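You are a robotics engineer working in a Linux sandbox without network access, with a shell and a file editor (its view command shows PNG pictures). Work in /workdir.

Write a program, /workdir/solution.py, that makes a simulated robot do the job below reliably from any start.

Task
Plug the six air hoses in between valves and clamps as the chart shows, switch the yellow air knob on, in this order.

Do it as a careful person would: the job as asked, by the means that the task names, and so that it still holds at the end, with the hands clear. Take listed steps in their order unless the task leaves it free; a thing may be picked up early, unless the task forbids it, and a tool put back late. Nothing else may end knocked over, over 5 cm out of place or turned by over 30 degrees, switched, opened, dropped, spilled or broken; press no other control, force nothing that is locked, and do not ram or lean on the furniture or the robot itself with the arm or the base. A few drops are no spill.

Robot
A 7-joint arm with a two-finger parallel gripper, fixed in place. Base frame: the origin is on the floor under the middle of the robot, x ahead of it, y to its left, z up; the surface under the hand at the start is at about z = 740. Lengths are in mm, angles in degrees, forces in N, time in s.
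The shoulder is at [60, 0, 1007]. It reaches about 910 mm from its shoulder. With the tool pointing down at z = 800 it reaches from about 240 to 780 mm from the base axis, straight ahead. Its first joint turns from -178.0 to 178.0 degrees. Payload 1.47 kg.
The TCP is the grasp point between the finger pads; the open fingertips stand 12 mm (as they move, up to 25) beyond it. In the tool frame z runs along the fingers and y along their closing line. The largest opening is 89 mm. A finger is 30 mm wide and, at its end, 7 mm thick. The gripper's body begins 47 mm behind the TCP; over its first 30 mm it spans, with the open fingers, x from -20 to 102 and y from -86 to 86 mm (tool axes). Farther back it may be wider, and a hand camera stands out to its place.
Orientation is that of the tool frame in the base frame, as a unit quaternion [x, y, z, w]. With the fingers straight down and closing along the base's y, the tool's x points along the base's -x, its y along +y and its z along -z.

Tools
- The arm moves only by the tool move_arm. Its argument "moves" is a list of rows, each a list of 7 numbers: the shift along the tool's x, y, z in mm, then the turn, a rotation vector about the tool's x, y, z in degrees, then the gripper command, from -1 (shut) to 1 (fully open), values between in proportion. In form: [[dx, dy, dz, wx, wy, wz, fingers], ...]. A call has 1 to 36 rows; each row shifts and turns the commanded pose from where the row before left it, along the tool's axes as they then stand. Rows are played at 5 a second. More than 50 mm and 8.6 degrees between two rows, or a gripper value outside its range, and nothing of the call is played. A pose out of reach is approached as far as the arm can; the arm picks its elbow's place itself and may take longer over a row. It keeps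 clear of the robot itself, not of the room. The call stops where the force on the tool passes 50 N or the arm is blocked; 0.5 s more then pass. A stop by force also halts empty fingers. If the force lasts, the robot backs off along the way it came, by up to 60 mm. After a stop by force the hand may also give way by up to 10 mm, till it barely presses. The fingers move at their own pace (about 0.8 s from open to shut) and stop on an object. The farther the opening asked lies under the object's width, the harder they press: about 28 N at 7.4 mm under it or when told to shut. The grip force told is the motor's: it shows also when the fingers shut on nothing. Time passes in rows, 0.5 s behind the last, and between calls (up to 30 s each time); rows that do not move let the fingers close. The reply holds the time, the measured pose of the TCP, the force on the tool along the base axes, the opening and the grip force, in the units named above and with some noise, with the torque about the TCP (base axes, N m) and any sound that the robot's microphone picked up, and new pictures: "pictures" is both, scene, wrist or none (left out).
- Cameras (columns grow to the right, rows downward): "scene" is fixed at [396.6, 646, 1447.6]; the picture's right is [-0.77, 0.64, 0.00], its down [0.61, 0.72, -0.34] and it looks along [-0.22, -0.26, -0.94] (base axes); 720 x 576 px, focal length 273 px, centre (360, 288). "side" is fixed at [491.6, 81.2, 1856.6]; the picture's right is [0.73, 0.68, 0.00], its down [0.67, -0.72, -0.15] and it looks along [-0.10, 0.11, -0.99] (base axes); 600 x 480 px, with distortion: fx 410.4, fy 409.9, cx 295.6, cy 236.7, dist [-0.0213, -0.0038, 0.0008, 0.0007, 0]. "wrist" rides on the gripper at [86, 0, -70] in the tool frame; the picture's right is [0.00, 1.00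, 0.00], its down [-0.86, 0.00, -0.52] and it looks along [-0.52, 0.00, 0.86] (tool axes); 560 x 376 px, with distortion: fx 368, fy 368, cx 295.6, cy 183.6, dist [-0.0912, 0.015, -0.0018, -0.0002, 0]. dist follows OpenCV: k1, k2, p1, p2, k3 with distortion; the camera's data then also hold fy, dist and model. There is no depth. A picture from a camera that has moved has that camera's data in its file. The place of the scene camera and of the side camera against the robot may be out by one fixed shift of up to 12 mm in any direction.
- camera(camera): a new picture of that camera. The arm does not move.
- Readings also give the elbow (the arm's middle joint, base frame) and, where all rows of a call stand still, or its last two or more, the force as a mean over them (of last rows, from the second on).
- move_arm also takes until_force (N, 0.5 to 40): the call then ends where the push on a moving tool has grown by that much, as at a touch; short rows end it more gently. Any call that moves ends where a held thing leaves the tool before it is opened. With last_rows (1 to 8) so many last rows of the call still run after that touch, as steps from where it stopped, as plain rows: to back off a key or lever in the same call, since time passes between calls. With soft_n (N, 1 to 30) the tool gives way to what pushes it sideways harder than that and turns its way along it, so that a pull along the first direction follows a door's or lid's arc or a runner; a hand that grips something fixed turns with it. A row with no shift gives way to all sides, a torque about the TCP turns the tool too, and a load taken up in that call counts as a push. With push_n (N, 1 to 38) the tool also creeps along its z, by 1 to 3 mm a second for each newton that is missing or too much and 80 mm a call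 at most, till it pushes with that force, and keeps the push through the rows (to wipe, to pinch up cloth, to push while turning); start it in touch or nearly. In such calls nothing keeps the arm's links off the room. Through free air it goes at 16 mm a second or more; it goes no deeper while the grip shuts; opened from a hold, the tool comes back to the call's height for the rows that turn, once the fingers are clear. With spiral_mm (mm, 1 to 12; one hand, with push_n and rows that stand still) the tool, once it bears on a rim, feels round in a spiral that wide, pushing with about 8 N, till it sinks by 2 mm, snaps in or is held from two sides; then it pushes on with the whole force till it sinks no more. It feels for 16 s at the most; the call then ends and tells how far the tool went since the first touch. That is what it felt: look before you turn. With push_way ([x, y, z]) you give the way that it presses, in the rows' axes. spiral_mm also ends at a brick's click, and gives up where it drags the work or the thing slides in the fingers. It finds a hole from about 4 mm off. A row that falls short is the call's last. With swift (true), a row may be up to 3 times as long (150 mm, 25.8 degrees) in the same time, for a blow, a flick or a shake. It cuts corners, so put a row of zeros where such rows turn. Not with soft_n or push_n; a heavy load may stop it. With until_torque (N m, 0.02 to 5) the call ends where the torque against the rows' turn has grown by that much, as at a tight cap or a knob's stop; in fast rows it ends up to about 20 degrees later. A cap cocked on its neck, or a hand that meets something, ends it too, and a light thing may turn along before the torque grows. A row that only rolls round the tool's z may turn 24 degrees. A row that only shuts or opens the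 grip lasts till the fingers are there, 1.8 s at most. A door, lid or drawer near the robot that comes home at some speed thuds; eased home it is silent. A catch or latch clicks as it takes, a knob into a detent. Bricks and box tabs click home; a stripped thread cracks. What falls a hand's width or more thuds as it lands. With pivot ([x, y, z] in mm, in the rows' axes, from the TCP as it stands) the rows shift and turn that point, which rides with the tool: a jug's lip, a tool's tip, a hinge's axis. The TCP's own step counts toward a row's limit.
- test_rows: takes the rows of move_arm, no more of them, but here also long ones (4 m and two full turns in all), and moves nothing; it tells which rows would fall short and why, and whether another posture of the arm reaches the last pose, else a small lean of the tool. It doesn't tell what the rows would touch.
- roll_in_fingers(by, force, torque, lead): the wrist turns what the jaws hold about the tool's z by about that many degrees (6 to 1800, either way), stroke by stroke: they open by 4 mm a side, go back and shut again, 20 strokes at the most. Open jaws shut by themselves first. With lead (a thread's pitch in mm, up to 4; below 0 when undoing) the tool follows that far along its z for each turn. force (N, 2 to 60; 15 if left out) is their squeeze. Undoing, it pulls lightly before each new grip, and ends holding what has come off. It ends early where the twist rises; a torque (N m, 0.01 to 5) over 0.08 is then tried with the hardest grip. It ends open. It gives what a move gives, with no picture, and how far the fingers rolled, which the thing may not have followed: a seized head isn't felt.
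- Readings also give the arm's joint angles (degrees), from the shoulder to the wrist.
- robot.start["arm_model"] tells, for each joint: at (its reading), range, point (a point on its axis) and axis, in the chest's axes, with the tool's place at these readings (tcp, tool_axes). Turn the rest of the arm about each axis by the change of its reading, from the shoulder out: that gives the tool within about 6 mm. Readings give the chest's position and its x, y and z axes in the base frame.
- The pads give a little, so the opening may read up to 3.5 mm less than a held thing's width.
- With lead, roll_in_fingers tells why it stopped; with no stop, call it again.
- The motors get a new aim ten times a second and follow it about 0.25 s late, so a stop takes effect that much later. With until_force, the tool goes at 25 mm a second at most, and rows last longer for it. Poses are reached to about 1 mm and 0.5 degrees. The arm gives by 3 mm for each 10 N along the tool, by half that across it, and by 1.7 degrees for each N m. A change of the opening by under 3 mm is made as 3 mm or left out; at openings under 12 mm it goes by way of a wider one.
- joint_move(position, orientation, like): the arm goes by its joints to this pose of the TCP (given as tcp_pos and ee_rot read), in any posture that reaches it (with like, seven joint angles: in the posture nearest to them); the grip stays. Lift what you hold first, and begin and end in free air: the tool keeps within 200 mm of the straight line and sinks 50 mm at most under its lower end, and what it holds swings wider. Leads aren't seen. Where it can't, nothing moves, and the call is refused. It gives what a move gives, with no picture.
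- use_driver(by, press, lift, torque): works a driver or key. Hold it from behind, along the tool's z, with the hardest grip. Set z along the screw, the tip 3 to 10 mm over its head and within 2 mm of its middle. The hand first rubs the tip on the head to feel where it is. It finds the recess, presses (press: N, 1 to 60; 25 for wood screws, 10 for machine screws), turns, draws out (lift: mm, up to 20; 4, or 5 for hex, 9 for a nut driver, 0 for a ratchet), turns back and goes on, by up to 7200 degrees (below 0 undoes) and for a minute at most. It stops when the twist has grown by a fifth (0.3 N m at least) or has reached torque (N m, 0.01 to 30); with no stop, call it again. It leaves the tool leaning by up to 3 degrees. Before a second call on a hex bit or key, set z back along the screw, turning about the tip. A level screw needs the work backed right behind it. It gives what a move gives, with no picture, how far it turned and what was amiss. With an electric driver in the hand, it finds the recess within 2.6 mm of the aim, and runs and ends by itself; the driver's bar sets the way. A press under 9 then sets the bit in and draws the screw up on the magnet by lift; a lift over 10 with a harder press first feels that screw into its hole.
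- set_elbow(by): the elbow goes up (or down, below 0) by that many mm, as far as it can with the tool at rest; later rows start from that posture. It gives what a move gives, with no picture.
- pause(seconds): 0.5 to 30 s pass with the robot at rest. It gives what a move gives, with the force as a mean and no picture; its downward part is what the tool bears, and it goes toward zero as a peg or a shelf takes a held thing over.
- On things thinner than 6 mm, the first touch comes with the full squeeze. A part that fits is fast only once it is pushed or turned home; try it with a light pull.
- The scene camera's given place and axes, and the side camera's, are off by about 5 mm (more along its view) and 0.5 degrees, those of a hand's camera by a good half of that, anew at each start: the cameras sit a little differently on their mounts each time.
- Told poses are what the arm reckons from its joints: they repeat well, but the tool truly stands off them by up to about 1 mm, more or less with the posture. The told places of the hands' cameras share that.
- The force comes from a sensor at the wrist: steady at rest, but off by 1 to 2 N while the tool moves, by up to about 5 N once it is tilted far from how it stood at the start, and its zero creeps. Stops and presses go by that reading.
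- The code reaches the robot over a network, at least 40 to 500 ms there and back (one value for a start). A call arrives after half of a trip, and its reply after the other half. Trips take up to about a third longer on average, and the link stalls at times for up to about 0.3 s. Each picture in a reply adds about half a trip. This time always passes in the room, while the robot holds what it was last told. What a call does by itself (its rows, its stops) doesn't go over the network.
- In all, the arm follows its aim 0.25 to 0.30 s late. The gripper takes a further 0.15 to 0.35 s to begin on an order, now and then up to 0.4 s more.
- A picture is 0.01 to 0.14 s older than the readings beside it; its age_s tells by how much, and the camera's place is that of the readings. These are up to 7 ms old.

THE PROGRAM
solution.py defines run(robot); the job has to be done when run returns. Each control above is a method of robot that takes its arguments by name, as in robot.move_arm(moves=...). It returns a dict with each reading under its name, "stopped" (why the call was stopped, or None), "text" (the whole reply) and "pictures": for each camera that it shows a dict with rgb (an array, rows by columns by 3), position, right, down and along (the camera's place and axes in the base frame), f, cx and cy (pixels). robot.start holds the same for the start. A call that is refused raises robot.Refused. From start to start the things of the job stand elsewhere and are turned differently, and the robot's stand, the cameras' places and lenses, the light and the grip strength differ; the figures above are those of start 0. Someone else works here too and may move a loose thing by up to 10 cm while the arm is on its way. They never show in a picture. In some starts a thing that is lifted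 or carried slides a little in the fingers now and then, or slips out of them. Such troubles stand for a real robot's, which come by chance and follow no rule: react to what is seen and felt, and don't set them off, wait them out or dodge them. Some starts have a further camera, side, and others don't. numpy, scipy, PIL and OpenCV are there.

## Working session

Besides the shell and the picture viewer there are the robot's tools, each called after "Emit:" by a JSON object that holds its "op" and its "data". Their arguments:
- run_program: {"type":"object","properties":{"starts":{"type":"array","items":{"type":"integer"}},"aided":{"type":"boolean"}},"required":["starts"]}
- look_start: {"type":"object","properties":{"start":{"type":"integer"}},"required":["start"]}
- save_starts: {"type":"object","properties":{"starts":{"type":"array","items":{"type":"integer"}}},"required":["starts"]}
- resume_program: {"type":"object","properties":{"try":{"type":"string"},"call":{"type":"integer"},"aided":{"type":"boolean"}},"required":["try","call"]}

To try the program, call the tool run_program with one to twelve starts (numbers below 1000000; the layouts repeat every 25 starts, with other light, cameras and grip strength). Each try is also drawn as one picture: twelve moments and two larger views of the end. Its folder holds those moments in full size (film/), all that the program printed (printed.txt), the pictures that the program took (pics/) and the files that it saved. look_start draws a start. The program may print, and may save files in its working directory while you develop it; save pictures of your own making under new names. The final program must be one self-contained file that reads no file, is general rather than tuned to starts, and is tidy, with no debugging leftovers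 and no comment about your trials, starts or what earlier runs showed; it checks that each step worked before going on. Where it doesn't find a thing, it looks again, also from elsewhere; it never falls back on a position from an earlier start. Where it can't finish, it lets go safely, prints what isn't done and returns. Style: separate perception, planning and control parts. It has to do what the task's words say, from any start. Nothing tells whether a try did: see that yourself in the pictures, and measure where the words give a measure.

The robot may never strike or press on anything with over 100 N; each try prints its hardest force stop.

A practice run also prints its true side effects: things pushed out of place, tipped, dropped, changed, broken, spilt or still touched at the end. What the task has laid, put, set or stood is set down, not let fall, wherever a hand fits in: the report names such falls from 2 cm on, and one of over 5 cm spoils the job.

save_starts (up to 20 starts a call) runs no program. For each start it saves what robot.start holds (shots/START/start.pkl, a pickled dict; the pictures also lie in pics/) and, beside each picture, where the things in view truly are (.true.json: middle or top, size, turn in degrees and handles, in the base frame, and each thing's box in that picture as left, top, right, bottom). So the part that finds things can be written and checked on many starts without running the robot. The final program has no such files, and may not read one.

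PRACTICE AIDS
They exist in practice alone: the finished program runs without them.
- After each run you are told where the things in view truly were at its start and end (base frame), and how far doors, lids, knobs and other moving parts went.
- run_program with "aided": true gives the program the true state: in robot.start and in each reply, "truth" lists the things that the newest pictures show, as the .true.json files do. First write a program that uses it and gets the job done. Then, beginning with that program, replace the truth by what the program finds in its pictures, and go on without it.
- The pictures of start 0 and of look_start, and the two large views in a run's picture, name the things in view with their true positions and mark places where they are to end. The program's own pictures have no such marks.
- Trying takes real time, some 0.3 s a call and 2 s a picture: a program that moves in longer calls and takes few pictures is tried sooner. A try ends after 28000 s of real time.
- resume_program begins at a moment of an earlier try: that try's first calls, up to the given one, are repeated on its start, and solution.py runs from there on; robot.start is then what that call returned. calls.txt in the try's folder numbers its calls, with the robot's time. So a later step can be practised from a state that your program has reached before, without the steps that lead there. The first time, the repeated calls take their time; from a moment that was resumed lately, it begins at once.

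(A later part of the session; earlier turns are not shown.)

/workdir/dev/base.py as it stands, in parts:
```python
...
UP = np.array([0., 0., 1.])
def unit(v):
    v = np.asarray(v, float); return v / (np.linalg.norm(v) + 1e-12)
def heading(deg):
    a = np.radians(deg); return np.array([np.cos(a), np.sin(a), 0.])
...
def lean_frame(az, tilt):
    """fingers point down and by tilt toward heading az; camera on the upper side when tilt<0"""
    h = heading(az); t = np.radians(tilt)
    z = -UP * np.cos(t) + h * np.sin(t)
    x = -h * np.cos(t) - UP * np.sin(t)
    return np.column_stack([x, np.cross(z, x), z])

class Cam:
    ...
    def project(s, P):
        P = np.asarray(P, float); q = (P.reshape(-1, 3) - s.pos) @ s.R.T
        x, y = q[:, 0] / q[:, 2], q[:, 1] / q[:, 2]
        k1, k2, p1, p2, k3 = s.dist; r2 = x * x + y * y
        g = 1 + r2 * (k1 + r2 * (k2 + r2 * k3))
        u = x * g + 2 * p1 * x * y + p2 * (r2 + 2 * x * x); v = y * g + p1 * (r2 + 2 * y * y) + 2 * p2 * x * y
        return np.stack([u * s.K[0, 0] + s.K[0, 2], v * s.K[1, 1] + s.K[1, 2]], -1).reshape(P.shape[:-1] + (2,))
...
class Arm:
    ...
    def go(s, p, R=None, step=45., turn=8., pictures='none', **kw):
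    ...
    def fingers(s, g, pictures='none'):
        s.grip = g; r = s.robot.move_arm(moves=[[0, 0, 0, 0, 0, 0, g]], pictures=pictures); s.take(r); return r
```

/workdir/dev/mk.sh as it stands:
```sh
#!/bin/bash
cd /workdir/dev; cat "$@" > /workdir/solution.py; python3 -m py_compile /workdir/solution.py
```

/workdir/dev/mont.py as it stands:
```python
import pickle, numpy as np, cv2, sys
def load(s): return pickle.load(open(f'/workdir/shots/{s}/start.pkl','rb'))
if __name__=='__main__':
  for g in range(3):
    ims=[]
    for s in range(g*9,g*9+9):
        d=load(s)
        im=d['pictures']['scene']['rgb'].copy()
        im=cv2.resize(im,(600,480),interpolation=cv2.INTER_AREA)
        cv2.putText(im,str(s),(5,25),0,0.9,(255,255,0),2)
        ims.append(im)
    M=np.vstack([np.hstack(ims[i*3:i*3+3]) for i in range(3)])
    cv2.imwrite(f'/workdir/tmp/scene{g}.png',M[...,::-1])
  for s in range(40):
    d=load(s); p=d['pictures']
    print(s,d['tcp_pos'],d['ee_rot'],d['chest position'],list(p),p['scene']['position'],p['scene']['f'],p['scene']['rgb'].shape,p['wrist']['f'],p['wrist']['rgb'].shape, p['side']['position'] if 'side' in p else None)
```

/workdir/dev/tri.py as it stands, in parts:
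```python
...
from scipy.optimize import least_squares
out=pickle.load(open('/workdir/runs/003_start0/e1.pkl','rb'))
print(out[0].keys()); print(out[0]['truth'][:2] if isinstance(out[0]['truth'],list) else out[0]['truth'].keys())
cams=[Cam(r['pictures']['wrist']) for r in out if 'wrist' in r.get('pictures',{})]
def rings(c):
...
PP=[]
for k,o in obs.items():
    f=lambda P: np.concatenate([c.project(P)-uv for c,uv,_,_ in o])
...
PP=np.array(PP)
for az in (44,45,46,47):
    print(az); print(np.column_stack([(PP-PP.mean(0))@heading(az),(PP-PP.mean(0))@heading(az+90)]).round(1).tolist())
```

View /workdir/tmp/a.png

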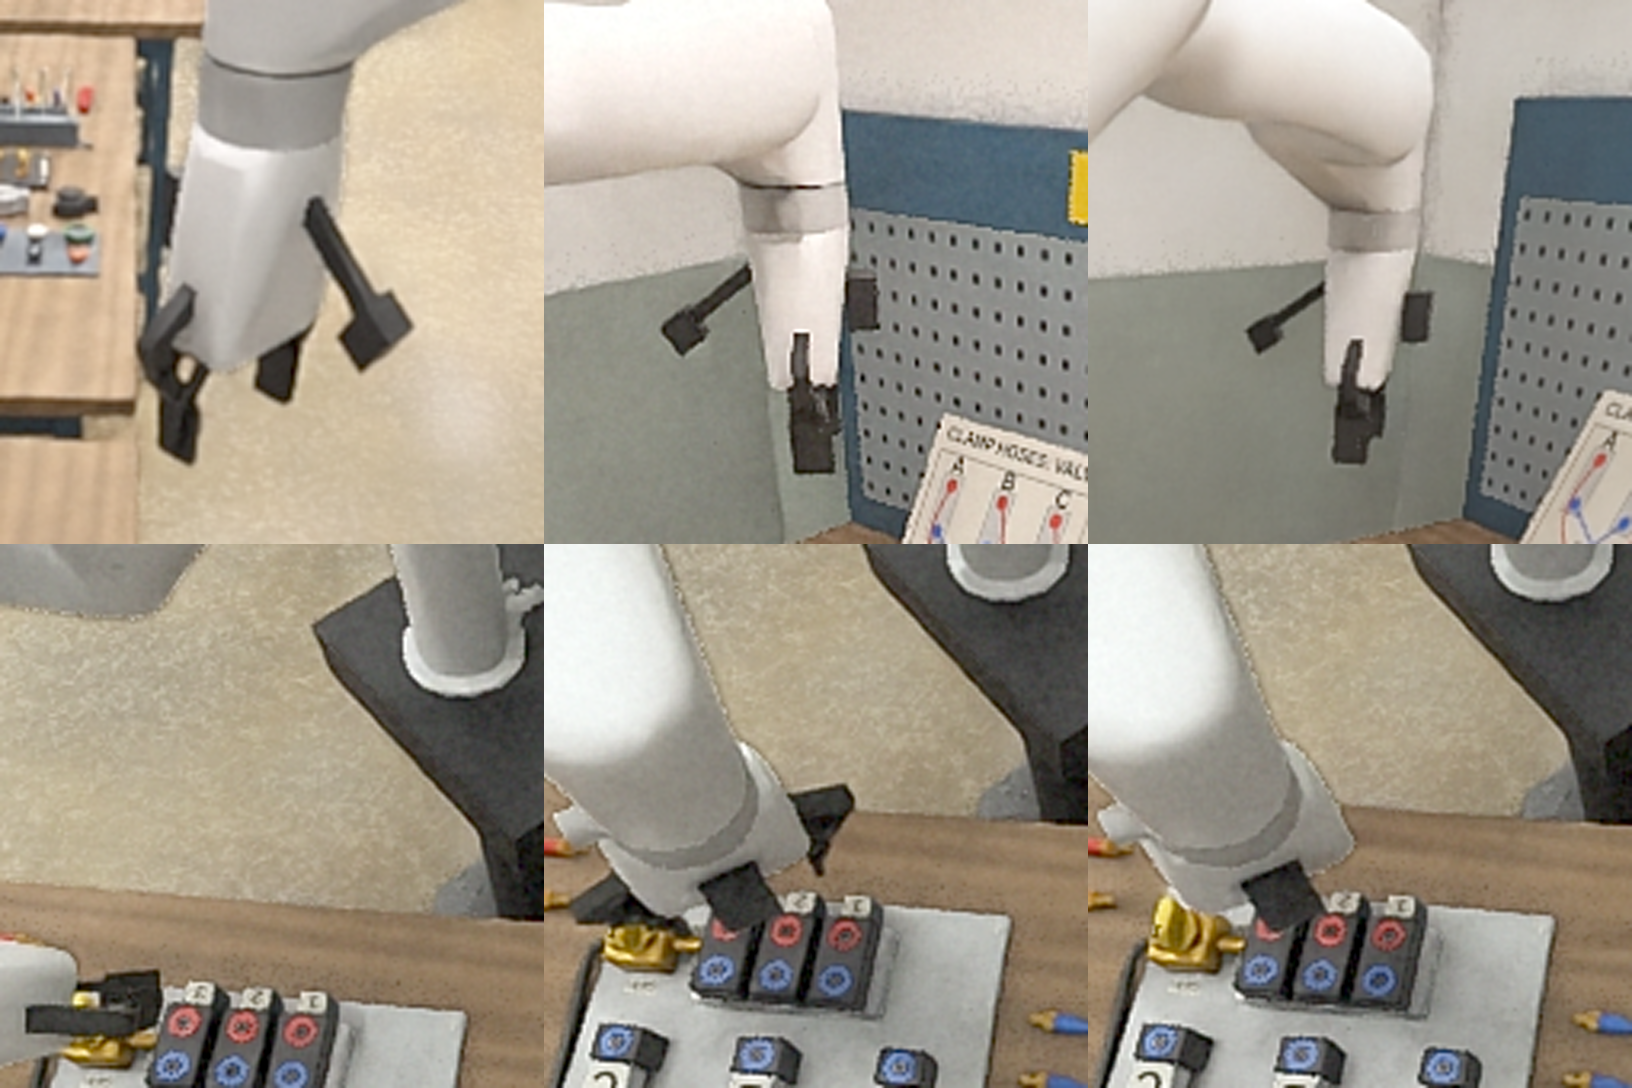

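```bash
cd /workdir/dev; sed -i 's/^for k,o in obs.items():/for k,o in obs.items():\n    if len(o)<2: continue/; s/<0.03/<0.06/; s/for az in (44,45,46,47)/for az in (45,)/' tri.py; python3 tri.py | tail -n +3; cat > grip.py <<'E'
from base import *
from mont import load
L=[]
for s,cn in [(5,'scene'),(6,'scene'),(22,'scene'),(15,'scene'),(28,'scene'),(2,'side')]:
    d=load(s); c=Cam(d['pictures'][cn]); p=np.array(d['tcp_pos']); R=Rot.from_quat(d['ee_rot']).as_matrix()
    xs=np.arange(-100,140,0.5); zs=np.arange(-260,40,0.5); X,Z=np.meshgrid(xs,zs)
    uv=c.project(p+X[...,None]*R[:,0]+Z[...,None]*R[:,2]).astype(np.float32)
    im=cv2.remap(c.rgb,uv[...,0],uv[...,1],cv2.INTER_CUBIC); im=(255*(im/255.)**0.7).astype(np.uint8)
    for x in range(-100,140,20): cv2.line(im,((x+100)*2,0),((x+100)*2,600),(0,255,0) if x==0 else (90,160,90),1); cv2.putText(im,str(x),((x+100)*2,595),0,0.35,(255,255,0))
    for z in range(-260,40,20): cv2.line(im,(0,(z+260)*2),(480,(z+260)*2),(0,255,0) if z==0 else (90,160,90),1); cv2.putText(im,str(z),(0,(z+260)*2),0,0.35,(255,255,0))
    L.append(im); print(s,unit(R.T@(p-c.pos)))
cv2.imwrite('/workdir/tmp/a.png',np.hstack(L[:4])[...,::-1])
E
python3 grip.py
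```

```text
r 5 [660.5 287.7 790.2] 1.53 dia 26.391822333629005
r 3 [579.8 367.4 791. ] 0.48 dia 24.585839130809834
r 8 [490.8 209.8 791.2] 2.42 dia 24.63054236531826
r 8 [456.4 244.3 791. ] 2.26 dia 25.274303394984646
r 8 [421.7 278.8 791. ] 2.3 dia 25.065816729374966
b 6 [610.1 237.2 790.6] 1.9 dia 24.017107002162742
b 7 [529.8 317.8 790. ] 1.87 dia 24.96780878129951
b 3 [449.2 398.5 787.4] 0.49 dia 25.20303264763805
b 9 [517.7 237.  792.5] 2.57 dia 24.906302641421853
b 9 [483.3 271.2 792.4] 2.51 dia 25.102652069789908
b 7 [448.8 305.7 792.5] 2.5 dia 24.70358705464849
45
[[104.6, -103.4], [103.8, 10.1], [-70.5, -38.5], [-70.5, 10.3], [-70.6, 59.2], [33.2, -103.5], [33.4, 10.3], [33.5, 124.4], [-32.3, -38.3], [-32.4, 10.2], [-32.4, 59.1]]
5 [0.08785027 0.95151594 0.29478764]
6 [0.1502676  0.96020229 0.23543835]
22 [0.14850638 0.97976731 0.13417106]
15 [0.16487948 0.93567442 0.31197458]
28 [0.1322317  0.97612437 0.17232527]
2 [-0.43665533 -0.27013103  0.858115  ]
```

View /workdir/tmp/a.png

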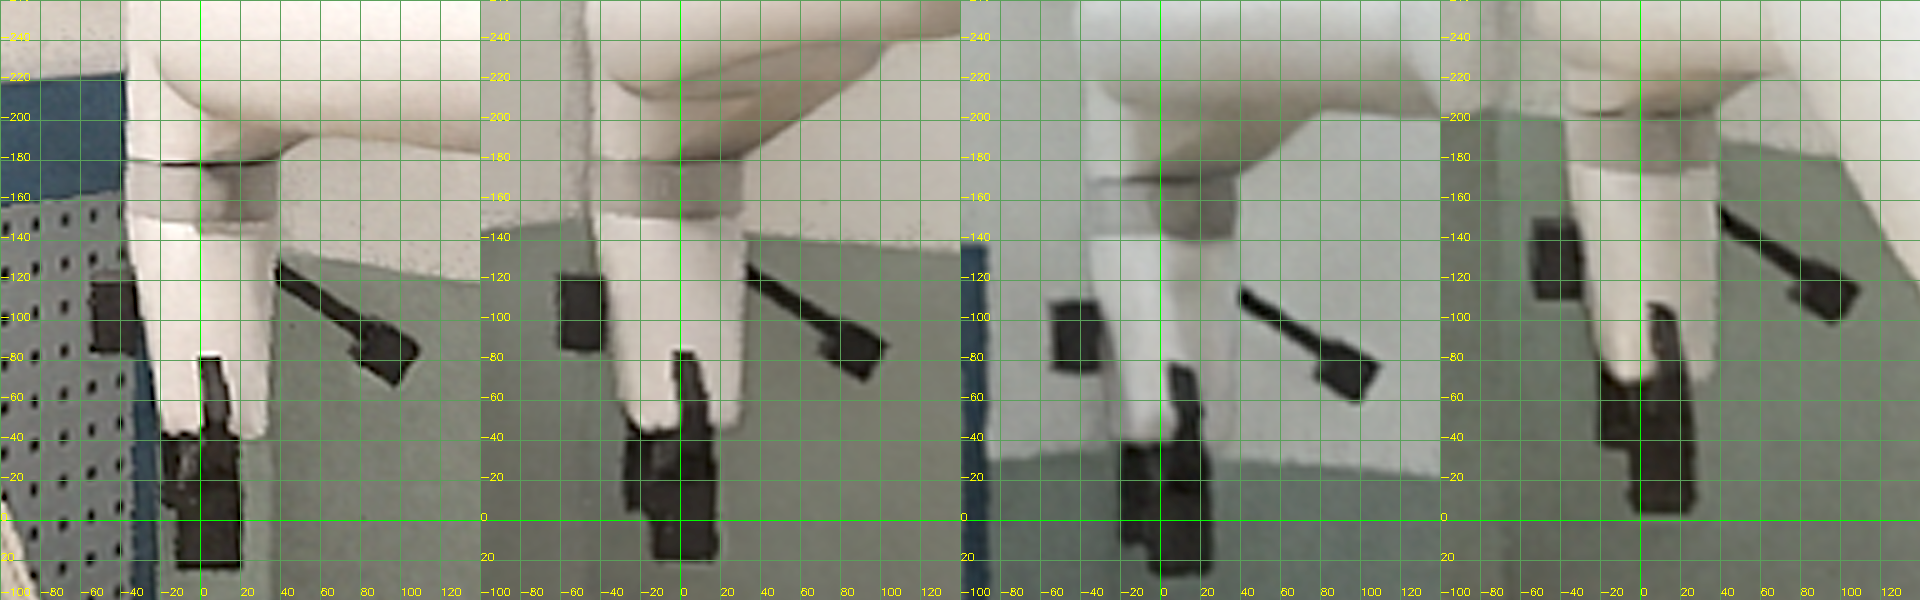

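```bash
cd /workdir/dev; cat > kin.py <<'E'
from base import *
SHOULDER = np.array([60., 0., 1007.])
ALPHA = np.radians([0, -90, 90, 90, 90, 90, -90])
LINK_A = np.array([0, 0, 0, 52.5, 77.5, 0, 76.])
LINK_D = np.array([0, 0, 293., 0, 342.5, 0, 97. + 150.])
LIMITS = np.array([[-175., 175], [-116, 118], [-175, 175], [-3, 181], [-175, 175], [-95, 178], [-175, 175]])
def link_turn(i, q):
    c, s, ca, sa = np.cos(q), np.sin(q), np.cos(ALPHA[i]), np.sin(ALPHA[i]); o = np.ones_like(q)
    return np.stack([c, -s, 0 * o, s * ca, c * ca, -sa * o, s * sa, c * sa, ca * o], -1).reshape(np.shape(q) + (3, 3))
def forward(q):
    q = np.radians(np.asarray(q, float)); R = np.broadcast_to(np.eye(3), q.shape[:-1] + (3, 3)); p = SHOULDER
    Rs, ps = [], []
    for i in range(7):
        p = p + R[..., 0] * LINK_A[i]; R = R @ link_turn(i, q[..., i]); p = p + R[..., 2] * LINK_D[i]
        Rs.append(R); ps.append(p)
    return np.stack(ps, -2), np.stack(Rs, -3)
def inverse(p, R, n=140, margin=2.):
    q7 = np.radians(np.linspace(-173, 173, n))
    R6 = R @ np.swapaxes(link_turn(6, q7), -1, -2)
    wrist = p - R[:, 2] * LINK_D[6] - R6[..., 0] * LINK_A[6]
    s = np.einsum('nji,nj->ni', R6, SHOULDER - wrist)
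    upper, fore = np.hypot(LINK_A[3], LINK_D[2]), np.hypot(LINK_A[4], LINK_D[4])
    with np.errstate(invalid='ignore'):
        inner = np.arccos((upper ** 2 + fore ** 2 - (s ** 2).sum(1)) / (2 * upper * fore))
        q4 = inner - np.arctan2(LINK_A[3], LINK_D[2]) - np.arctan2(LINK_A[4], LINK_D[4])
        rho = -LINK_A[3] * np.cos(q4) - LINK_D[2] * np.sin(q4) - LINK_A[4]
        w = -LINK_A[3] * np.sin(q4) + LINK_D[2] * np.cos(q4) - LINK_D[4]
        first = np.arcsin(s[:, 2] / rho)
    out = []
    for q5 in (first, np.pi - first):
        q6 = np.arctan2(w, rho * np.cos(q5)) - np.arctan2(s[:, 1], s[:, 0])
        R3 = R6 @ np.swapaxes(link_turn(3, q4) @ link_turn(4, q5) @ link_turn(5, q6), -1, -2)
        for g in (1, -1):
            q2 = g * np.arccos(np.clip(R3[:, 2, 2], -1, 1))
            q1 = np.arctan2(g * R3[:, 1, 2], g * R3[:, 0, 2]); q3 = np.arctan2(g * R3[:, 2, 1], -g * R3[:, 2, 0])
            out.append(np.column_stack([q1, q2, q3, q4, q5, q6, q7]))
    q = np.degrees(np.vstack(out)); q = q[np.isfinite(q).all(1)]; q = (q + 180) % 360 - 180
    return q[((q > LIMITS[:, 0] + margin) & (q < LIMITS[:, 1] - margin)).all(1)]
if __name__=='__main__':
    out=pickle.load(open('/workdir/runs/003_start0/e1.pkl','rb'))
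    for r in out:
        q=np.array(r['joint angles']); P,R=forward(q); Rm=Rot.from_quat(r['ee_rot']).as_matrix()
        t=time.time(); S=inverse(P[6],R[6]); t=time.time()-t
        e=np.abs(forward(S)[0][:,6]-P[6]).max()
        print((P[6]-r['tcp_pos']).round(1),np.degrees(Rot.from_matrix(Rm.T@R[6]).as_rotvec()).round(1),(P[3]-r['elbow']).round(1),len(S),e,np.abs(S-q).max(1).min(),t)
E
python3 kin.py
```

```text
[-315.6 -286.  -120.2] [ 65.   90.2 -60.6] [0.3 0.5 0.2] 239 4.547473508864641e-13 4.889208633093517 0.0011622905731201172
[-292.8 -115.5 -110. ] [ 34.6  34.5 -43.5] [ 0.4  0.2 -0.3] 146 5.115907697472721e-13 0.5690247015239009 0.0008587837219238281
[-57.2  -4.  -24.5] [ 4.5  5.3 -7. ] [-0.   0.1 -0.4] 68 5.684341886080801e-13 0.22063066997166914 0.0005979537963867188
[-416.4 -314.2  -60.7] [ 59.6  73.5 -88.2] [0.3 0.4 0.1] 213 4.547473508864641e-13 6.719764810534045 0.0005342960357666016
[ 284.7 -302.4  279. ] [ -4.7 -33.3  52.9] [ 0.1 -0.3  0. ] 47 1.1368683772161603e-12 4.027690564076792 0.0006115436553955078
[ 340.  -396.3  326.4] [ -6.9 -42.3  67.5] [-0.2 -0.6  0. ] 34 6.821210263296962e-13 3.4644176681743915 0.0004885196685791016
[ 166.8 -132.   -27.2] [-30.   -0.4  38.5] [-0.5 -0.4 -0.6] 73 7.958078640513122e-13 291.2482014388489 0.0005309581756591797
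[150.1 -98.1  -4.5] [-21.1  -1.   31.5] [ 0.3 -0.1 -0.1] 75 6.821210263296962e-13 288.65899280575536 0.0006268024444580078
[ 152.1 -100.    -4.7] [-21.1  -1.1  32. ] [ 0.1 -0.2 -0. ] 72 6.821210263296962e-13 291.1482014388489 0.0005278587341308594
[ 152.1 -100.    -4.7] [-21.1  -1.1  32. ] [ 0.1 -0.2 -0. ] 72 6.821210263296962e-13 291.1482014388489 0.0004978179931640625
```

```bash
cd /workdir/dev; python3 - <<'E'
s=open('kin.py').read()
s=s.replace("q = np.radians(np.asarray(q, float)); R =","q = np.radians(np.asarray(q, float) * [1, 1, 1, -1, 1, 1, 1] + [0, 0, 0, 180, 0, 0, 0]); R =")
s=s.replace("[q1, q2, q3, q4, q5, q6, q7]","[q1, q2, q3, np.pi - q4, q5, q6, q7]")
open('kin.py','w').write(s)
E
python3 kin.py
```

```text
[-0.2  0.3 -0.7] [ 0.1 -0.  -0. ] [0.3 0.5 0.2] 20 6.821210263296962e-13 333.46474820143885 0.0010004043579101562
[-0.1 -0.7 -0.5] [-0.1  0.1 -0. ] [ 0.4  0.2 -0.3] 67 9.094947017729282e-13 1.1107226619708541 0.0006825923919677734
[-0.3  0.4 -0.1] [ 0.  -0.  -0.1] [-0.   0.1 -0.4] 59 6.821210263296962e-13 0.25275024094131027 0.0005490779876708984
[-0.3 -0.2 -0.6] [-0.   0.1  0.1] [0.3 0.4 0.1] 19 5.684341886080801e-13 335.4539568345324 0.0004725456237792969
[-0.1 -0.1 -0.2] [ 0.   0.1 -0.1] [ 0.1 -0.3  0. ] 140 7.958078640513122e-13 2.1970202496524323 0.0005624294281005859
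[ 0.1 -0.1 -0.2] [-0.1 -0.1  0.1] [-0.2 -0.6  0. ] 151 2.7853275241795927e-12 1.501957174948366 0.0006241798400878906
[-0.1 -0.1 -0.1] [-0. -0. -0.] [-0.5 -0.4 -0.6] 131 1.1368683772161603e-12 197.06810533834116 0.0005290508270263672
[-0.1 -0.1  0. ] [ 0.  0. -0.] [ 0.3 -0.1 -0.1] 125 6.821210263296962e-13 196.8140622793422 0.0008108615875244141
[ 0.2 -0.  -0. ] [0.1 0.  0. ] [ 0.1 -0.2 -0. ] 125 6.821210263296962e-13 196.32416331101882 0.0005257129669189453
[ 0.2 -0.  -0. ] [0.1 0.  0. ] [ 0.1 -0.2 -0. ] 125 6.821210263296962e-13 196.32416331101882 0.00051116943359375
```

```bash
cd /workdir/dev; cat > coarse.py <<'E'
from base import *
from mont import load
PORT_Z=791.
PORTS={}
for k,v in zip('123',(48.8,0,-48.8)): PORTS[k,'red']=(-70.5,v); PORTS[k,'blue']=(-32.4,v)
for k,v in zip('ABC',(114,0,-114)): PORTS[k,'red']=(104.2,v); PORTS[k,'blue']=(33.3,v)
def colour_maps(rgb):
    im=rgb.astype(np.float32)+8; r,g,b=np.log(im[...,0]),np.log(im[...,1]),np.log(im[...,2])
    return {'red':np.clip((r-np.maximum(g,b)-0.45)/0.35,0,1),'blue':np.clip((b-r-0.25)/0.4,0,1)*np.clip((b-g-0.1)/0.2,0,1),
            'yellow':np.clip((g-b-0.65)/0.3,0,1)*np.clip((0.55-r+g)/0.2,0,1)}
def find(cams):
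    st=4.; xs=np.arange(-100,1000,st); ys=np.arange(-800,900,st); X,Y=np.meshgrid(xs,ys)
    best=[]
    acc={}
    for c in cams:
        P=np.stack([X,Y,0*X+PORT_Z],-1); uv=c.project(P).astype(np.float32)
        q=(P-c.pos)@c.R.T; uv[(q[...,2]<50)|(np.hypot(q[...,0],q[...,1])>2*q[...,2])]=-99
        for k,m in colour_maps(c.rgb).items():
            w=cv2.remap(m,uv[...,0],uv[...,1],cv2.INTER_LINEAR)
            w=cv2.GaussianBlur(w,(0,0),2.0)-cv2.GaussianBlur(w,(0,0),7.0)
            acc[k]=np.maximum(acc.get(k,-1),w)
    top=(-1,)
    for yaw in np.arange(-180,180,3.):
        S=np.zeros(X.shape,np.float32)
        for col,(u,v) in [(k[1],p) for k,p in PORTS.items()]+[('yellow',(-55,-114))]:
            d=(u*heading(yaw)+v*heading(yaw+90))/st
            S+=np.minimum(cv2.warpAffine(acc[col],np.float32([[1,0,-d[0]],[0,1,-d[1]]]),X.shape[::-1]),0.25)
        i=np.unravel_index(S.argmax(),S.shape)
        if S[i]>top[0]: top=(S[i],X[i],Y[i],yaw)
    return top
if __name__=='__main__':
    L=[];res={}
    for s in range(40):
        d=load(s); cs={k:Cam(p) for k,p in d['pictures'].items()}
        a=find([cs['scene']]); b=find([cs['side']]); print(s,np.round(a,1),np.round(b,1)); res[s]=b if b[0]>a[0] else a
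    pickle.dump(res,open('coarse.pkl','wb'))
E
time python3 coarse.py
```

```text
0 [  3.1 492.  284.   45. ] [  3.2 500.  292.   45. ]
1 [  2.8 408.  344.   45. ] [  2.3 400.  336.   45. ]
2 [  3.2 484.  316.   42. ] [  3.2 468.  332.   42. ]
3 [  3. 472. 268.  45.] [  3.2 468.  248.   42. ]
4 [  3. 500. 324.  48.] [  3.2 500.  304.   42. ]
5 [  3.2 404.  400.   45. ] [  3.1 408.  404.   45. ]
6 [  3.2 444.  300.   48. ] [  3.2 432.  296.   42. ]
7 [  2.8 428.  364.   45. ] [  2. 432. 372.  45.]
8 [  3.2 356.  408.   45. ] [  3.2 364.  372.   42. ]
9 [  3.2 404.  324.   48. ] [  3.2 400.  328.   42. ]
10 [  2.2 520.  364.   45. ] [  3.2 508.  372.   42. ]
11 [  3.2 484.  328.   45. ] [  3.2 472.  324.   48. ]
12 [  1.9 564.  688.   27. ] [  3.2 392.  332.   45. ]
13 [  3.1 568.  272.   45. ] [  3.2 540.  260.   42. ]
14 [  3.2 548.  240.   42. ] [  3.2 548.  256.   42. ]
15 [  2.9 436.  416.   45. ] [  3.2 428.  368.   42. ]
16 [  2.5 444.  364.   42. ] [  3.1 444.  372.   45. ]
17 [   3.2  464.  -164.    -3. ] [   2.4  468.  -152.     0. ]
18 [  2.9 472.  264.   48. ] [  3.2 468.  256.   42. ]
19 [  3.2 404.  316.   45. ] [  2.6 408.  324.   45. ]
20 [   3.2  460.  -208.    -3. ] [   3.2  464.  -196.    -3. ]
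21 [  3.2 516.  380.   45. ] [  3. 504. 368.  45.]
22 [  2.9 400.  376.   45. ] [  2.7 408.  392.   42. ]
23 [  2.9 424.  284.   45. ] [  3.2 432.  288.   42. ]
24 [  2.8 508.  364.   45. ] [  3. 508. 364.  42.]
25 [  2.7 508.  280.   45. ] [  3.2 500.  292.   42. ]
26 [  3.2 396.  320.   42. ] [  3.2 396.  332.   42. ]
27 [  2.7 488.  316.   45. ] [  3. 476. 324.  48.]
28 [  3.1 464.  268.   45. ] [  3.2 468.  260.   42. ]
29 [  3.2 512.  300.   45. ] [  3.2 492.  292.   42. ]
30 [  1.9 404.  400.   45. ] [  2.3 404.  404.   45. ]
31 [  2.2 432.  296.   45. ] [  3.2 436.  296.   42. ]
32 [  2.9 440.  360.   45. ] [  3.2 432.  360.   42. ]
33 [  3.2 352.  384.   48. ] [  2.3 372.  352.   45. ]
34 [  2.6 412.  332.   45. ] [  3.2 400.  324.   42. ]
35 [  2.7 512.  360.   45. ] [  3.2 508.  364.   42. ]
36 [  2.8 472.  344.   45. ] [  2.2 464.  324.   48. ]
37 [  3.2 396.  324.   45. ] [  3.2 408.  328.   42. ]
38 [  2.7 564.  288.   48. ] [  3.2 548.  256.   42. ]
39 [  3.2 552.  260.   45. ] [  3.2 532.  264.   42. ]
real	1m8.639s
user	1m21.526s
sys	0m14.229s
```

```bash
cd /workdir/dev; cat > rect.py <<'E'
from base import *
from mont import load
res=pickle.load(open('coarse.pkl','rb')); L=[]
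for s in [0,3,4,8,13,17,20,22]:
    d=load(s); c=Cam(d['pictures']['side']); _,x,y,yaw=res[s]; yaw=45 if yaw>20 else 0
    st=3.; vs=np.arange(750,-750,-st); us=np.arange(600,-560,-st); V,U=np.meshgrid(vs,us)
    P=np.array([x,y,742.])+U[...,None]*heading(yaw)+V[...,None]*heading(yaw+90)
    uv=c.project(P).astype(np.float32); im=cv2.remap(c.rgb,uv[...,0],uv[...,1],cv2.INTER_CUBIC)
    for v in range(-700,701,100): cv2.putText(im,str(v//100),(int((750-v)/st)-3,380),0,0.4,(255,255,0)); 
    for u in range(-500,601,100):
        cv2.putText(im,str(u//100),(0,int((600-u)/st)+3),0,0.4,(255,255,0))
        for v in range(-700,701,100): cv2.circle(im,(int((750-v)/st),int((600-u)/st)),1,(0,255,0))
    b=np.array([60-x,-y,0]); cv2.circle(im,(int((750-b@heading(yaw+90))/st),int((600-b@heading(yaw))/st)),5,(255,0,255),2)
    L.append(im)
cv2.imwrite('/workdir/tmp/a.png',np.vstack([np.hstack(L[:4]),np.hstack(L[4:])])[...,::-1])
for s in range(25):
    _,x,y,yaw=res[s]; yaw=45 if yaw>20 else 0; b=np.array([60-x,-y,0]); print(s,round(b@heading(yaw)),round(b@heading(yaw+90)),end=' | ')
E
python3 rect.py
```

```text
0 -518 105 | 1 -489 3 | 2 -523 76 | 3 -464 113 | 4 -526 96 | 5 -526 -40 | 6 -484 59 | 7 -518 3 | 8 -478 -48 | 9 -472 8 | 10 -580 54 | 11 -532 68 | 12 -470 0 | 13 -523 156 | 14 -515 175 | 15 -520 0 | 16 -535 8 | 17 -404 164 | 18 -470 107 | 19 -467 20 | 20 -400 208 | 21 -591 54 | 22 -506 -25 | 23 -467 59 | 24 -574 59 | 
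```

View /workdir/tmp/a.png

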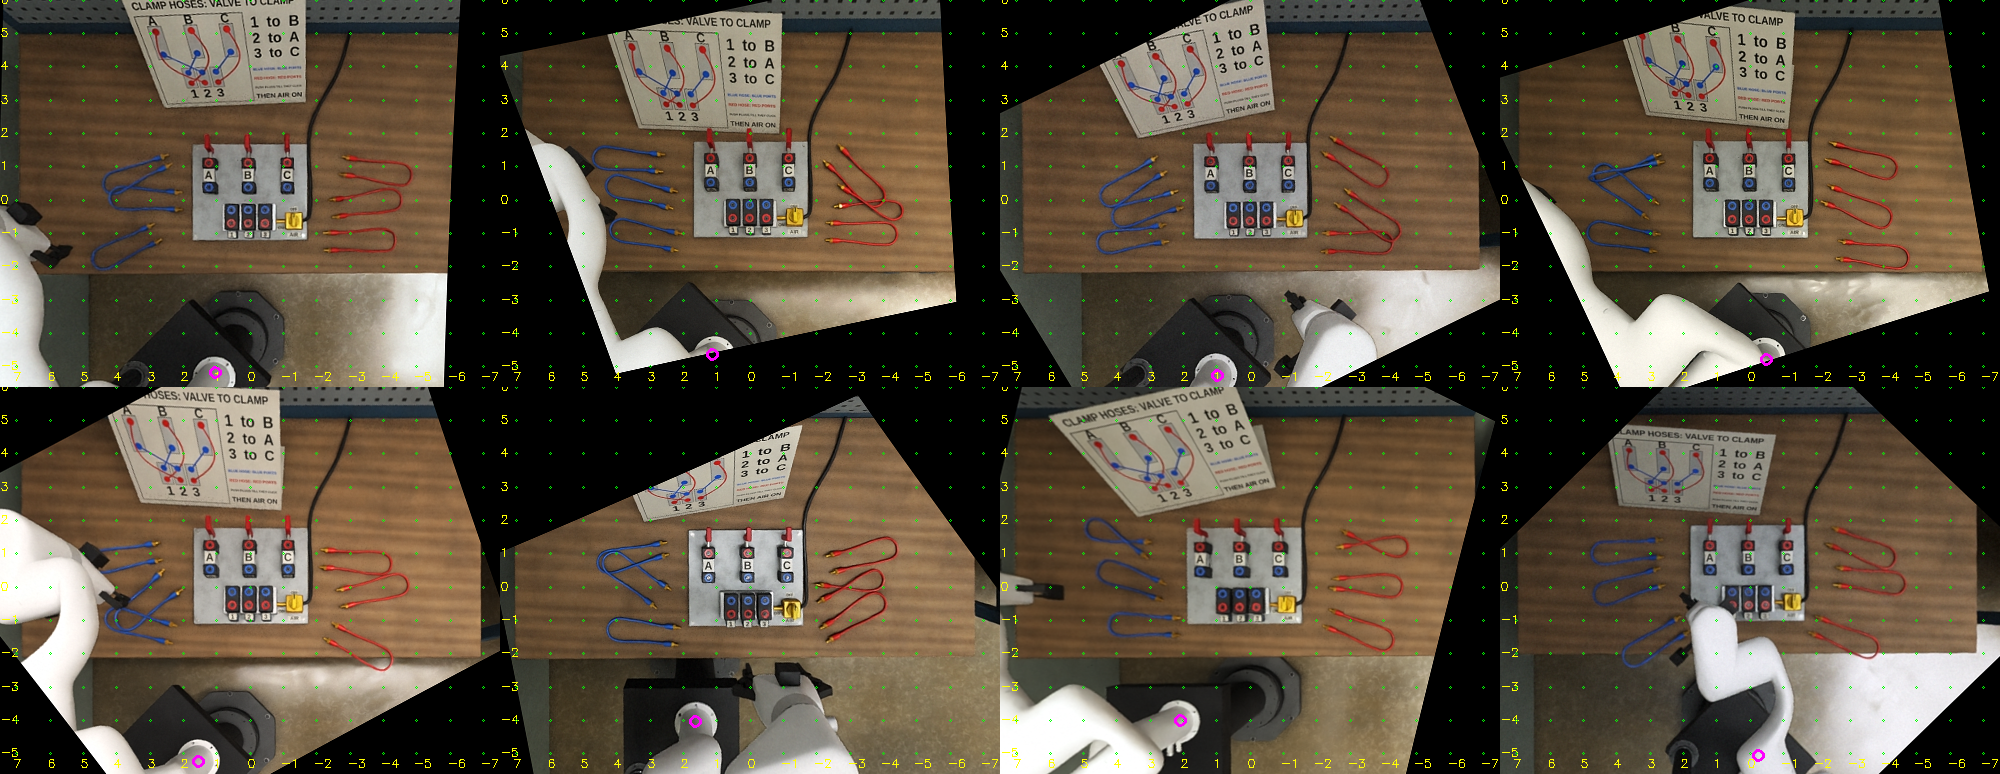

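```bash
cd /workdir/dev; cat > feas.py <<'E'
from kin import *
def clear(q,o,yaw):
    P,R=forward(q); 
    pts=[(P[:,3],80),((P[:,3]+P[:,4])/2,70),(P[:,4],60),(P[:,6]-R[:,6,:,2]*247,55),(P[:,6]-R[:,6,:,2]*170,40)]
    c=np.full(len(q),1e9)
    for p,r in pts:
        u=(p-o)@heading(yaw); v=(p-o)@heading(yaw+90)
        c=np.minimum(c,p[:,2]-r-745); c=np.minimum(c,np.maximum(np.maximum((190+(p[:,2]-740)*0.36-u)*0.94,p[:,2]-1030),np.maximum(-200-v,v-400))-r)
        c=np.minimum(c,np.hypot(np.hypot(p[:,0]-60,p[:,1]),np.maximum(p[:,2]-1050,0))-r-70)
    return c
def best(p,R,o,yaw):
    q=inverse(p,R)
    if len(q)==0: return -1,None
    q=q[clear(q,o,yaw)>0]
    if len(q)==0: return -2,None
    m=np.minimum(q-LIMITS[:,0],LIMITS[:,1]-q).min(1); return m.max(),q[m.argmax()]
if __name__=='__main__':
  for bu,bv,yaw in [(-518,105,45),(-591,54,45),(-478,-48,45),(-400,208,0)]:
    o=np.array([60,0,0])-bu*heading(yaw)-bv*heading(yaw+90)
    W=lambda u,v,z:o+u*heading(yaw)+v*heading(yaw+90)+z*UP
    print('base',bu,bv)
    for name,(u,v) in [('V2r',(-70,0)),('Ar',(104,114)),('Cr',(104,-114))]:
        print(' ins35',name,[(h,int(best(W(u,v,830),lean_frame(yaw+h,35),o,yaw)[0])) for h in range(-120,121,30)])
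    for u,v in [(-150,-260),(0,-260),(130,-260),(-150,260),(0,260),(130,260)]:
        print(' pick',u,v,[(h,int(best(W(u,v,755),lean_frame(yaw+h+180,-52),o,yaw)[0])) for h in range(-150,181,30)],'vert',int(best(W(u,v,765),lean_frame(yaw+90,0),o,yaw)[0]))
E
python3 feas.py
```

```text
base -518 105
 ins35 V2r [(-120, 70), (-90, 54), (-60, 55), (-30, 46), (0, 45), (30, 56), (60, 52), (90, 68), (120, 81)]
 ins35 Ar [(-120, 47), (-90, 73), (-60, 81), (-30, 69), (0, 65), (30, 69), (60, 80), (90, 74), (120, 51)]
 ins35 Cr [(-120, 55), (-90, 75), (-60, 80), (-30, 66), (0, 76), (30, 82), (60, 71), (90, 32), (120, -1)]
 pick -150 -260 [(-150, 54), (-120, 61), (-90, 63), (-60, 39), (-30, 39), (0, 62), (30, 61), (60, 54), (90, 41), (120, -1), (150, -1), (180, 41)] vert 67
 pick 0 -260 [(-150, -1), (-120, 55), (-90, 60), (-60, 65), (-30, 55), (0, 60), (30, 60), (60, 50), (90, -1), (120, -1), (150, -1), (180, -1)] vert 72
 pick 130 -260 [(-150, -1), (-120, -1), (-90, 51), (-60, 59), (-30, 59), (0, 59), (30, 52), (60, -1), (90, -1), (120, -1), (150, -1), (180, -1)] vert -1
 pick -150 260 [(-150, 36), (-120, 46), (-90, 53), (-60, 45), (-30, 45), (0, 26), (30, 18), (60, 38), (90, 50), (120, 54), (150, 51), (180, 41)] vert 44
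 pick 0 260 [(-150, -1), (-120, 37), (-90, 52), (-60, 54), (-30, 62), (0, 43), (30, 42), (60, 62), (90, 61), (120, 54), (150, 39), (180, -1)] vert 71
 pick 130 260 [(-150, -1), (-120, -1), (-90, -1), (-60, 56), (-30, 59), (0, 63), (30, 64), (60, 59), (90, 56), (120, -1), (150, -1), (180, -1)] vert 65
base -591 54
 ins35 V2r [(-120, 82), (-90, 72), (-60, 56), (-30, 61), (0, 56), (30, 59), (60, 62), (90, 78), (120, 78)]
 ins35 Ar [(-120, -1), (-90, -1), (-60, 70), (-30, 77), (0, 54), (30, 74), (60, 73), (90, 56), (120, -1)]
 ins35 Cr [(-120, -1), (-90, 58), (-60, 73), (-30, 64), (0, 61), (30, 73), (60, 61), (90, -1), (120, -1)]
 pick -150 -260 [(-150, 49), (-120, 59), (-90, 55), (-60, 47), (-30, 41), (0, 55), (30, 61), (60, 56), (90, 44), (120, -1), (150, -1), (180, -1)] vert 72
 pick 0 -260 [(-150, -1), (-120, 43), (-90, 59), (-60, 58), (-30, 59), (0, 60), (30, 60), (60, 48), (90, -1), (120, -1), (150, -1), (180, -1)] vert 64
 pick 130 -260 [(-150, -1), (-120, -1), (-90, -1), (-60, 53), (-30, 52), (0, 53), (30, 44), (60, -1), (90, -1), (120, -1), (150, -1), (180, -1)] vert -1
 pick -150 260 [(-150, 24), (-120, 40), (-90, 49), (-60, 54), (-30, 55), (0, 38), (30, 31), (60, 44), (90, 50), (120, 58), (150, 49), (180, 36)] vert 61
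 pick 0 260 [(-150, -1), (-120, -1), (-90, -1), (-60, 57), (-30, 58), (0, 60), (30, 57), (60, 57), (90, 59), (120, 47), (150, -1), (180, -1)] vert 72
 pick 130 260 [(-150, -1), (-120, -1), (-90, -1), (-60, -1), (-30, 57), (0, 56), (30, 55), (60, 58), (90, -1), (120, -1), (150, -1), (180, -1)] vert -1
base -478 -48
 ins35 V2r [(-120, 68), (-90, 55), (-60, 45), (-30, 44), (0, 35), (30, 39), (60, 52), (90, 49), (120, 63)]
 ins35 Ar [(-120, 33), (-90, 70), (-60, 83), (-30, 70), (0, 64), (30, 65), (60, 69), (90, 83), (120, 71)]
 ins35 Cr [(-120, 70), (-90, 83), (-60, 69), (-30, 62), (0, 71), (30, 63), (60, 76), (90, 78), (120, 63)]
 pick -150 -260 [(-150, 54), (-120, 46), (-90, 51), (-60, 30), (-30, 16), (0, 34), (30, 53), (60, 50), (90, 53), (120, 44), (150, 34), (180, 46)] vert 45
 pick 0 -260 [(-150, 46), (-120, 56), (-90, 57), (-60, 52), (-30, 37), (0, 43), (30, 56), (60, 59), (90, 51), (120, 36), (150, -1), (180, -1)] vert 68
 pick 130 -260 [(-150, -1), (-120, -2), (-90, 59), (-60, 57), (-30, 59), (0, 64), (30, 59), (60, 56), (90, -1), (120, -1), (150, -1), (180, -1)] vert 70
 pick -150 260 [(-150, 34), (-120, 36), (-90, 46), (-60, 52), (-30, 48), (0, 46), (30, 27), (60, 28), (90, 53), (120, 50), (150, 56), (180, 46)] vert 53
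 pick 0 260 [(-150, -1), (-120, -1), (-90, 41), (-60, 51), (-30, 52), (0, 59), (30, 45), (60, 54), (90, 61), (120, 57), (150, 46), (180, -1)] vert 69
 pick 130 260 [(-150, -1), (-120, -1), (-90, -1), (-60, 45), (-30, 59), (0, 59), (30, 61), (60, 54), (90, 59), (120, -1), (150, -1), (180, -1)] vert 61
base -400 208
 ins35 V2r [(-120, 47), (-90, 50), (-60, 37), (-30, 32), (0, 38), (30, 49), (60, 49), (90, 62), (120, 71)]
 ins35 Ar [(-120, 82), (-90, 66), (-60, 52), (-30, 57), (0, 55), (30, 57), (60, 62), (90, 78), (120, 79)]
 ins35 Cr [(-120, 80), (-90, 74), (-60, 63), (-30, 68), (0, 64), (30, 76), (60, 77), (90, 61), (120, -1)]
 pick -150 -260 [(-150, 59), (-120, 54), (-90, 47), (-60, 38), (-30, 50), (0, 54), (30, 56), (60, 46), (90, -1), (120, -1), (150, -1), (180, 49)] vert 69
 pick 0 -260 [(-150, 49), (-120, 59), (-90, 59), (-60, 55), (-30, 58), (0, 59), (30, 57), (60, 41), (90, -1), (120, -1), (150, -1), (180, -1)] vert 75
 pick 130 -260 [(-150, -1), (-120, -2), (-90, 59), (-60, 60), (-30, 62), (0, 59), (30, 53), (60, -1), (90, -1), (120, -1), (150, -1), (180, -1)] vert 52
 pick -150 260 [(-150, 46), (-120, 47), (-90, 34), (-60, 40), (-30, 24), (0, -2), (30, -2), (60, 27), (90, 43), (120, 37), (150, 49), (180, 44)] vert 34
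 pick 0 260 [(-150, 41), (-120, 51), (-90, 55), (-60, 49), (-30, 39), (0, 18), (30, 27), (60, 50), (90, 46), (120, 55), (150, 46), (180, -2)] vert 45
 pick 130 260 [(-150, -1), (-120, -2), (-90, 56), (-60, 59), (-30, 54), (0, 39), (30, 45), (60, 54), (90, 59), (120, -2), (150, -2), (180, -1)] vert 70
```

```bash
cd /workdir/dev; python3 - <<'E'
s=open('kin.py').read(); open('kinl.py','w').write(s[s.index('SHOULDER'):s.index("if __name__")])
s=open('feas.py').read(); open('kinl.py','a').write(s[s.index('def clear'):s.index("def best")])
E
cat > ex.py <<'E'
class X(Arm):
    def __init__(s, robot, o, yaw):
        super().__init__(robot); s.o = np.array(o, float); s.yaw = yaw; s.log = []
    def W(s, u, v, z): return s.o + u * heading(s.yaw) + v * heading(s.yaw + 90) + z * UP
    def take(s, r):
        super().take(r)
        if hasattr(s, 'log'): s.log.append(r)
    def pick_posture(s, p, R, w=0.25):
        q = inverse(p, R); q = q[clear(q, s.o, s.yaw) > 0]
        m = np.minimum(np.minimum(q - LIMITS[:, 0], LIMITS[:, 1] - q).min(1), 45)
        return q[(m - w * np.linalg.norm(q - s.last['joint angles'], axis=1) + 0.1 * np.minimum(forward(q)[0][:, 3, 2] - 1000, 200)).argmax()]
    def jump(s, p, R, q=None):
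        q = s.pick_posture(p, R) if q is None else q
        r = s.robot.joint_move(position=[float(v) for v in p], orientation=[float(v) for v in Rot.from_matrix(R).as_quat()], like=[float(v) for v in q])
        s.take(r); s.p, s.R = np.array(p, float), R; s.rep('jump %s' % q.round()); return r
    def rep(s, tag=''):
        r = s.last
        extra = {k: v for k, v in r.items() if k not in ('text', 'time_s', 'tcp_pos', 'ee_rot', 'contact_force', 'moment', 'finger_gap', 'grasp_force', 'joint angles', 'elbow', 'chest position', 'chest axes', 'truth', 'pictures', "joints allow a turn about the tool's z of") and v}
        print(tag, 't', r['time_s'], 'p', r['tcp_pos'], 'F', r['contact_force'], 'gap', r['finger_gap'], r['grasp_force'], 'q', np.round(r['joint angles']).astype(int).tolist(), 'err', (s.mp - s.p).round(1).tolist(), np.degrees(Rot.from_matrix(s.R.T @ s.mR).as_rotvec()).round(1).tolist(), extra)
    def gap(s, mm, pictures='none'): return s.fingers(2 * mm / 88.7 - 1, pictures)
    def snap(s, *cams):
        for c in cams:
            r = s.robot.camera(camera=c); s.log.append(r)
        return r
    def plugs(s, r=None):
        r = r or s.last
        return [(t['name'][0], t['centre'], t['yaw'], t['tilt']) for t in r.get('truth', []) if 'plug' in t['name']]
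E
cat > e2.py <<'E'
def run(robot):
    a = X(robot, (495.5, 283.5, 0), 45)
    try:
        c = np.array([238., 455, 748]); h = -19.3; th = 40
        ax = heading(h); R = lean_frame(h + 180, -(90 - th))
        G = np.array([-10.5, 0, 19.5])
        at = lambda p: p - R @ G
        a.jump(at(c + 150 * UP - 40 * ax), R)
        a.gap(40, 'wrist')
        a.go(at(c + 60 * UP - 20 * ax), pictures='wrist'); a.rep()
        a.gap(28)
        g = c - 11 * ax
        a.go(at(g + 12 * UP), pictures='wrist'); a.rep()
        a.go(at(g - 8 * UP), step=2, until_force=3, pictures='wrist'); a.rep('touch'); print(a.mp + a.mR @ G - g)
        a.go(a.p + 1.0 * UP); a.rep()
        a.fingers(-1, 'wrist'); a.rep('shut'); print(a.plugs())
        a.go(a.p + 40 * UP, step=15, pictures='wrist'); a.rep(); print(a.plugs())
        a.go(a.p + 110 * UP, step=25, pictures='both'); a.rep()
        R2 = lean_frame(h, th); p = a.p + R @ G; R = R2
        print('axis', R2 @ np.array([np.sin(np.radians(th)), 0, np.cos(np.radians(th))]))
        a.go(at(p), R, pictures='both'); a.rep(); print(a.plugs())
        a.snap('side')
        port = a.W(33.4, 124.2 - 10.2, 0); print(port); port = np.array([449.4, 398.3, 791])
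        a.go(at(port + 100 * UP), step=25, pictures='both'); a.rep(); print(a.plugs())
        a.go(at(port + 45 * UP), step=25, pictures='wrist'); a.rep(); print(a.plugs())
        a.snap('side')
    finally:
        pickle.dump(a.log, open('log.pkl', 'wb'))
E
./mk.sh base.py kinl.py ex.py e2.py
```

```text
(no output)
```

Emit:
{"op": "run_program", "data": {"starts": [0], "aided": true}}

```text
start 0: the program ran to its end; ended at 32 s after 15 calls; force stops 0; side effects: hs blue1 b is still touched; picture: runs/004_start0/film.png
truly, at the start (base frame, mm): blue air hose middle [123.0, 468.0, 744.0]; blue hose plug middle [221.0, 406.0, 748.0], turned -54.0 degrees; blue hose plug middle [238.0, 455.0, 748.0], turned 25.0 degrees; blue air hose middle [276.0, 537.0, 746.0]; blue hose plug middle [333.0, 434.0, 748.0], turned -115.0 degrees; blue hose plug middle [369.0, 471.0, 748.0], turned -138.0 degrees; blue air hose middle [303.0, 601.0, 746.0]; blue hose plug middle [402.0, 543.0, 749.0], turned -145.0 degrees; blue hose plug middle [413.0, 572.0, 748.0], turned -88.0 degrees; red air hose middle [672.0, -39.0, 744.0]; red hose plug middle [573.0, 20.0, 748.0], turned 2.0 degrees; red hose plug middle [609.0, 58.0, 748.0], turned -84.0 degrees; red air hose middle [767.0, 29.0, 744.0]; red hose plug middle [662.0, 74.0, 748.0], turned 17.0 degrees; red hose plug middle [690.0, 117.0, 748.0], turned -65.0 degrees; red air hose middle [851.0, 70.0, 744.0]
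truly, at the end (base frame, mm): blue air hose middle [486.0, 451.0, 906.0]; blue hose plug middle [484.0, 468.0, 773.0], turned -26.0 degrees; blue hose plug middle [448.0, 399.0, 826.0], turned -20.0 degrees; blue air hose middle [276.0, 536.0, 746.0]; blue hose plug middle [333.0, 434.0, 748.0], turned -113.0 degrees; blue hose plug middle [369.0, 471.0, 748.0], turned -138.0 degrees; blue air hose middle [303.0, 601.0, 746.0]; blue hose plug middle [402.0, 543.0, 749.0], turned -144.0 degrees; blue hose plug middle [413.0, 572.0, 748.0], turned -87.0 degrees; red air hose middle [672.0, -39.0, 744.0]; red hose plug middle [573.0, 20.0, 748.0], turned 2.0 degrees; red hose plug middle [609.0, 58.0, 748.0], turned -84.0 degrees; red air hose middle [767.0, 29.0, 744.0]; red hose plug middle [662.0, 74.0, 748.0], turned 17.0 degrees; red hose plug middle [690.0, 117.0, 748.0], turned -65.0 degrees; red air hose middle [851.0, 70.0, 744.0]
748.0], 17.0, 90), ('r', [690.0, 117.0, 748.0], -65.0, 91)]
 t 18.5 p [220.0, 461.6, 808.1] F [0.4, -0.1, -0.3] gap 14.4 28.0 q [107, 32, -20, 112, -42, 64, 136] err [0.0, 0.4, -0.3] [-0.0, -0.1, -0.0] {}
[('b', [220.0, 405.0, 748.0], 69.0, 90), ('b', [238.0, 455.0, 788.0], -26.0, 91), ('b', [333.0, 434.0, 748.0], -115.0, 91), ('b', [369.0, 471.0, 748.0], -138.0, 90), ('b', [402.0, 543.0, 749.0], -145.0, 87), ('b', [413.0, 572.0, 748.0], -88.0, 91), ('r', [573.0, 20.0, 748.0], 2.0, 90), ('r', [609.0, 58.0, 748.0], -84.0, 90), ('r', [662.0, 74.0, 748.0], 17.0, 90), ('r', [690.0, 117.0, 748.0], -65.0, 91)]
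 t 20.4 p [220.2, 460.7, 918.4] F [0.1, -0.5, -0.4] gap 14.4 28.1 q [108, 19, -19, 111, -42, 75, 128] err [0.2, -0.5, 0.0] [-0.0, -0.2, -0.0] {}
axis [ 6.92994592e-17  9.74401989e-18 -1.00000000e+00]
 t 26.1 p [208.8, 464.7, 905.2] F [0.7, 0.0, -0.5] gap 14.4 27.7 q [92, 16, -4, 112, -39, 71, -53] err [0.5, -0.6, -0.8] [0.2, -0.2, 0.0] {}
[('b', [258.0, 553.0, 763.0], -21.0, 5), ('b', [228.0, 458.0, 886.0], -20.0, 1), ('b', [333.0, 434.0, 748.0], -114.0, 91), ('b', [369.0, 471.0, 748.0], -137.0, 90), ('b', [402.0, 543.0, 749.0], -145.0, 87), ('b', [413.0, 572.0, 748.0], -88.0, 91), ('r', [573.0, 20.0, 748.0], 2.0, 90), ('r', [609.0, 58.0, 748.0], -84.0, 90), ('r', [662.0, 74.0, 748.0], 17.0, 90), ('r', [690.0, 117.0, 748.0], -65.0, 91)]
[438.50719344 387.72753955   0.        ]
 t 29.7 p [429.8, 404.1, 899.5] F [0.5, -0.4, -0.1] gap 14.4 27.6 q [76, 16, -17, 116, -47, 50, -69] err [-0.2, -1.0, 0.3] [-0.4, -0.0, 0.1] {}
[('b', [488.0, 476.0, 773.0], -22.0, 9), ('b', [449.0, 398.0, 880.0], -20.0, 1), ('b', [333.0, 434.0, 748.0], -113.0, 91), ('b', [369.0, 471.0, 748.0], -138.0, 90), ('b', [402.0, 543.0, 749.0], -144.0, 87), ('b', [413.0, 572.0, 748.0], -87.0, 91), ('r', [573.0, 20.0, 748.0], 2.0, 90), ('r', [609.0, 58.0, 748.0], -84.0, 90), ('r', [662.0, 74.0, 748.0], 17.0, 90), ('r', [690.0, 117.0, 748.0], -65.0, 91)]
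 t 31.4 p [429.4, 405.0, 844.7] F [0.5, -0.2, -0.4] gap 14.4 27.5 q [75, 23, -17, 117, -50, 45, -64] err [-0.6, -0.1, 0.5] [-0.4, -0.0, 0.1] {}
[('b', [484.0, 468.0, 773.0], -26.0, 5), ('b', [448.0, 399.0, 826.0], -20.0, 1), ('b', [333.0, 434.0, 748.0], -113.0, 91), ('b', [369.0, 471.0, 748.0], -138.0, 90), ('b', [402.0, 543.0, 749.0], -144.0, 87), ('b', [413.0, 572.0, 748.0], -87.0, 91), ('r', [573.0, 20.0, 748.0], 2.0, 90), ('r', [609.0, 58.0, 748.0], -84.0, 90), ('r', [662.0, 74.0, 748.0], 17.0, 90), ('r', [690.0, 117.0, 748.0], -65.0, 91)]
```

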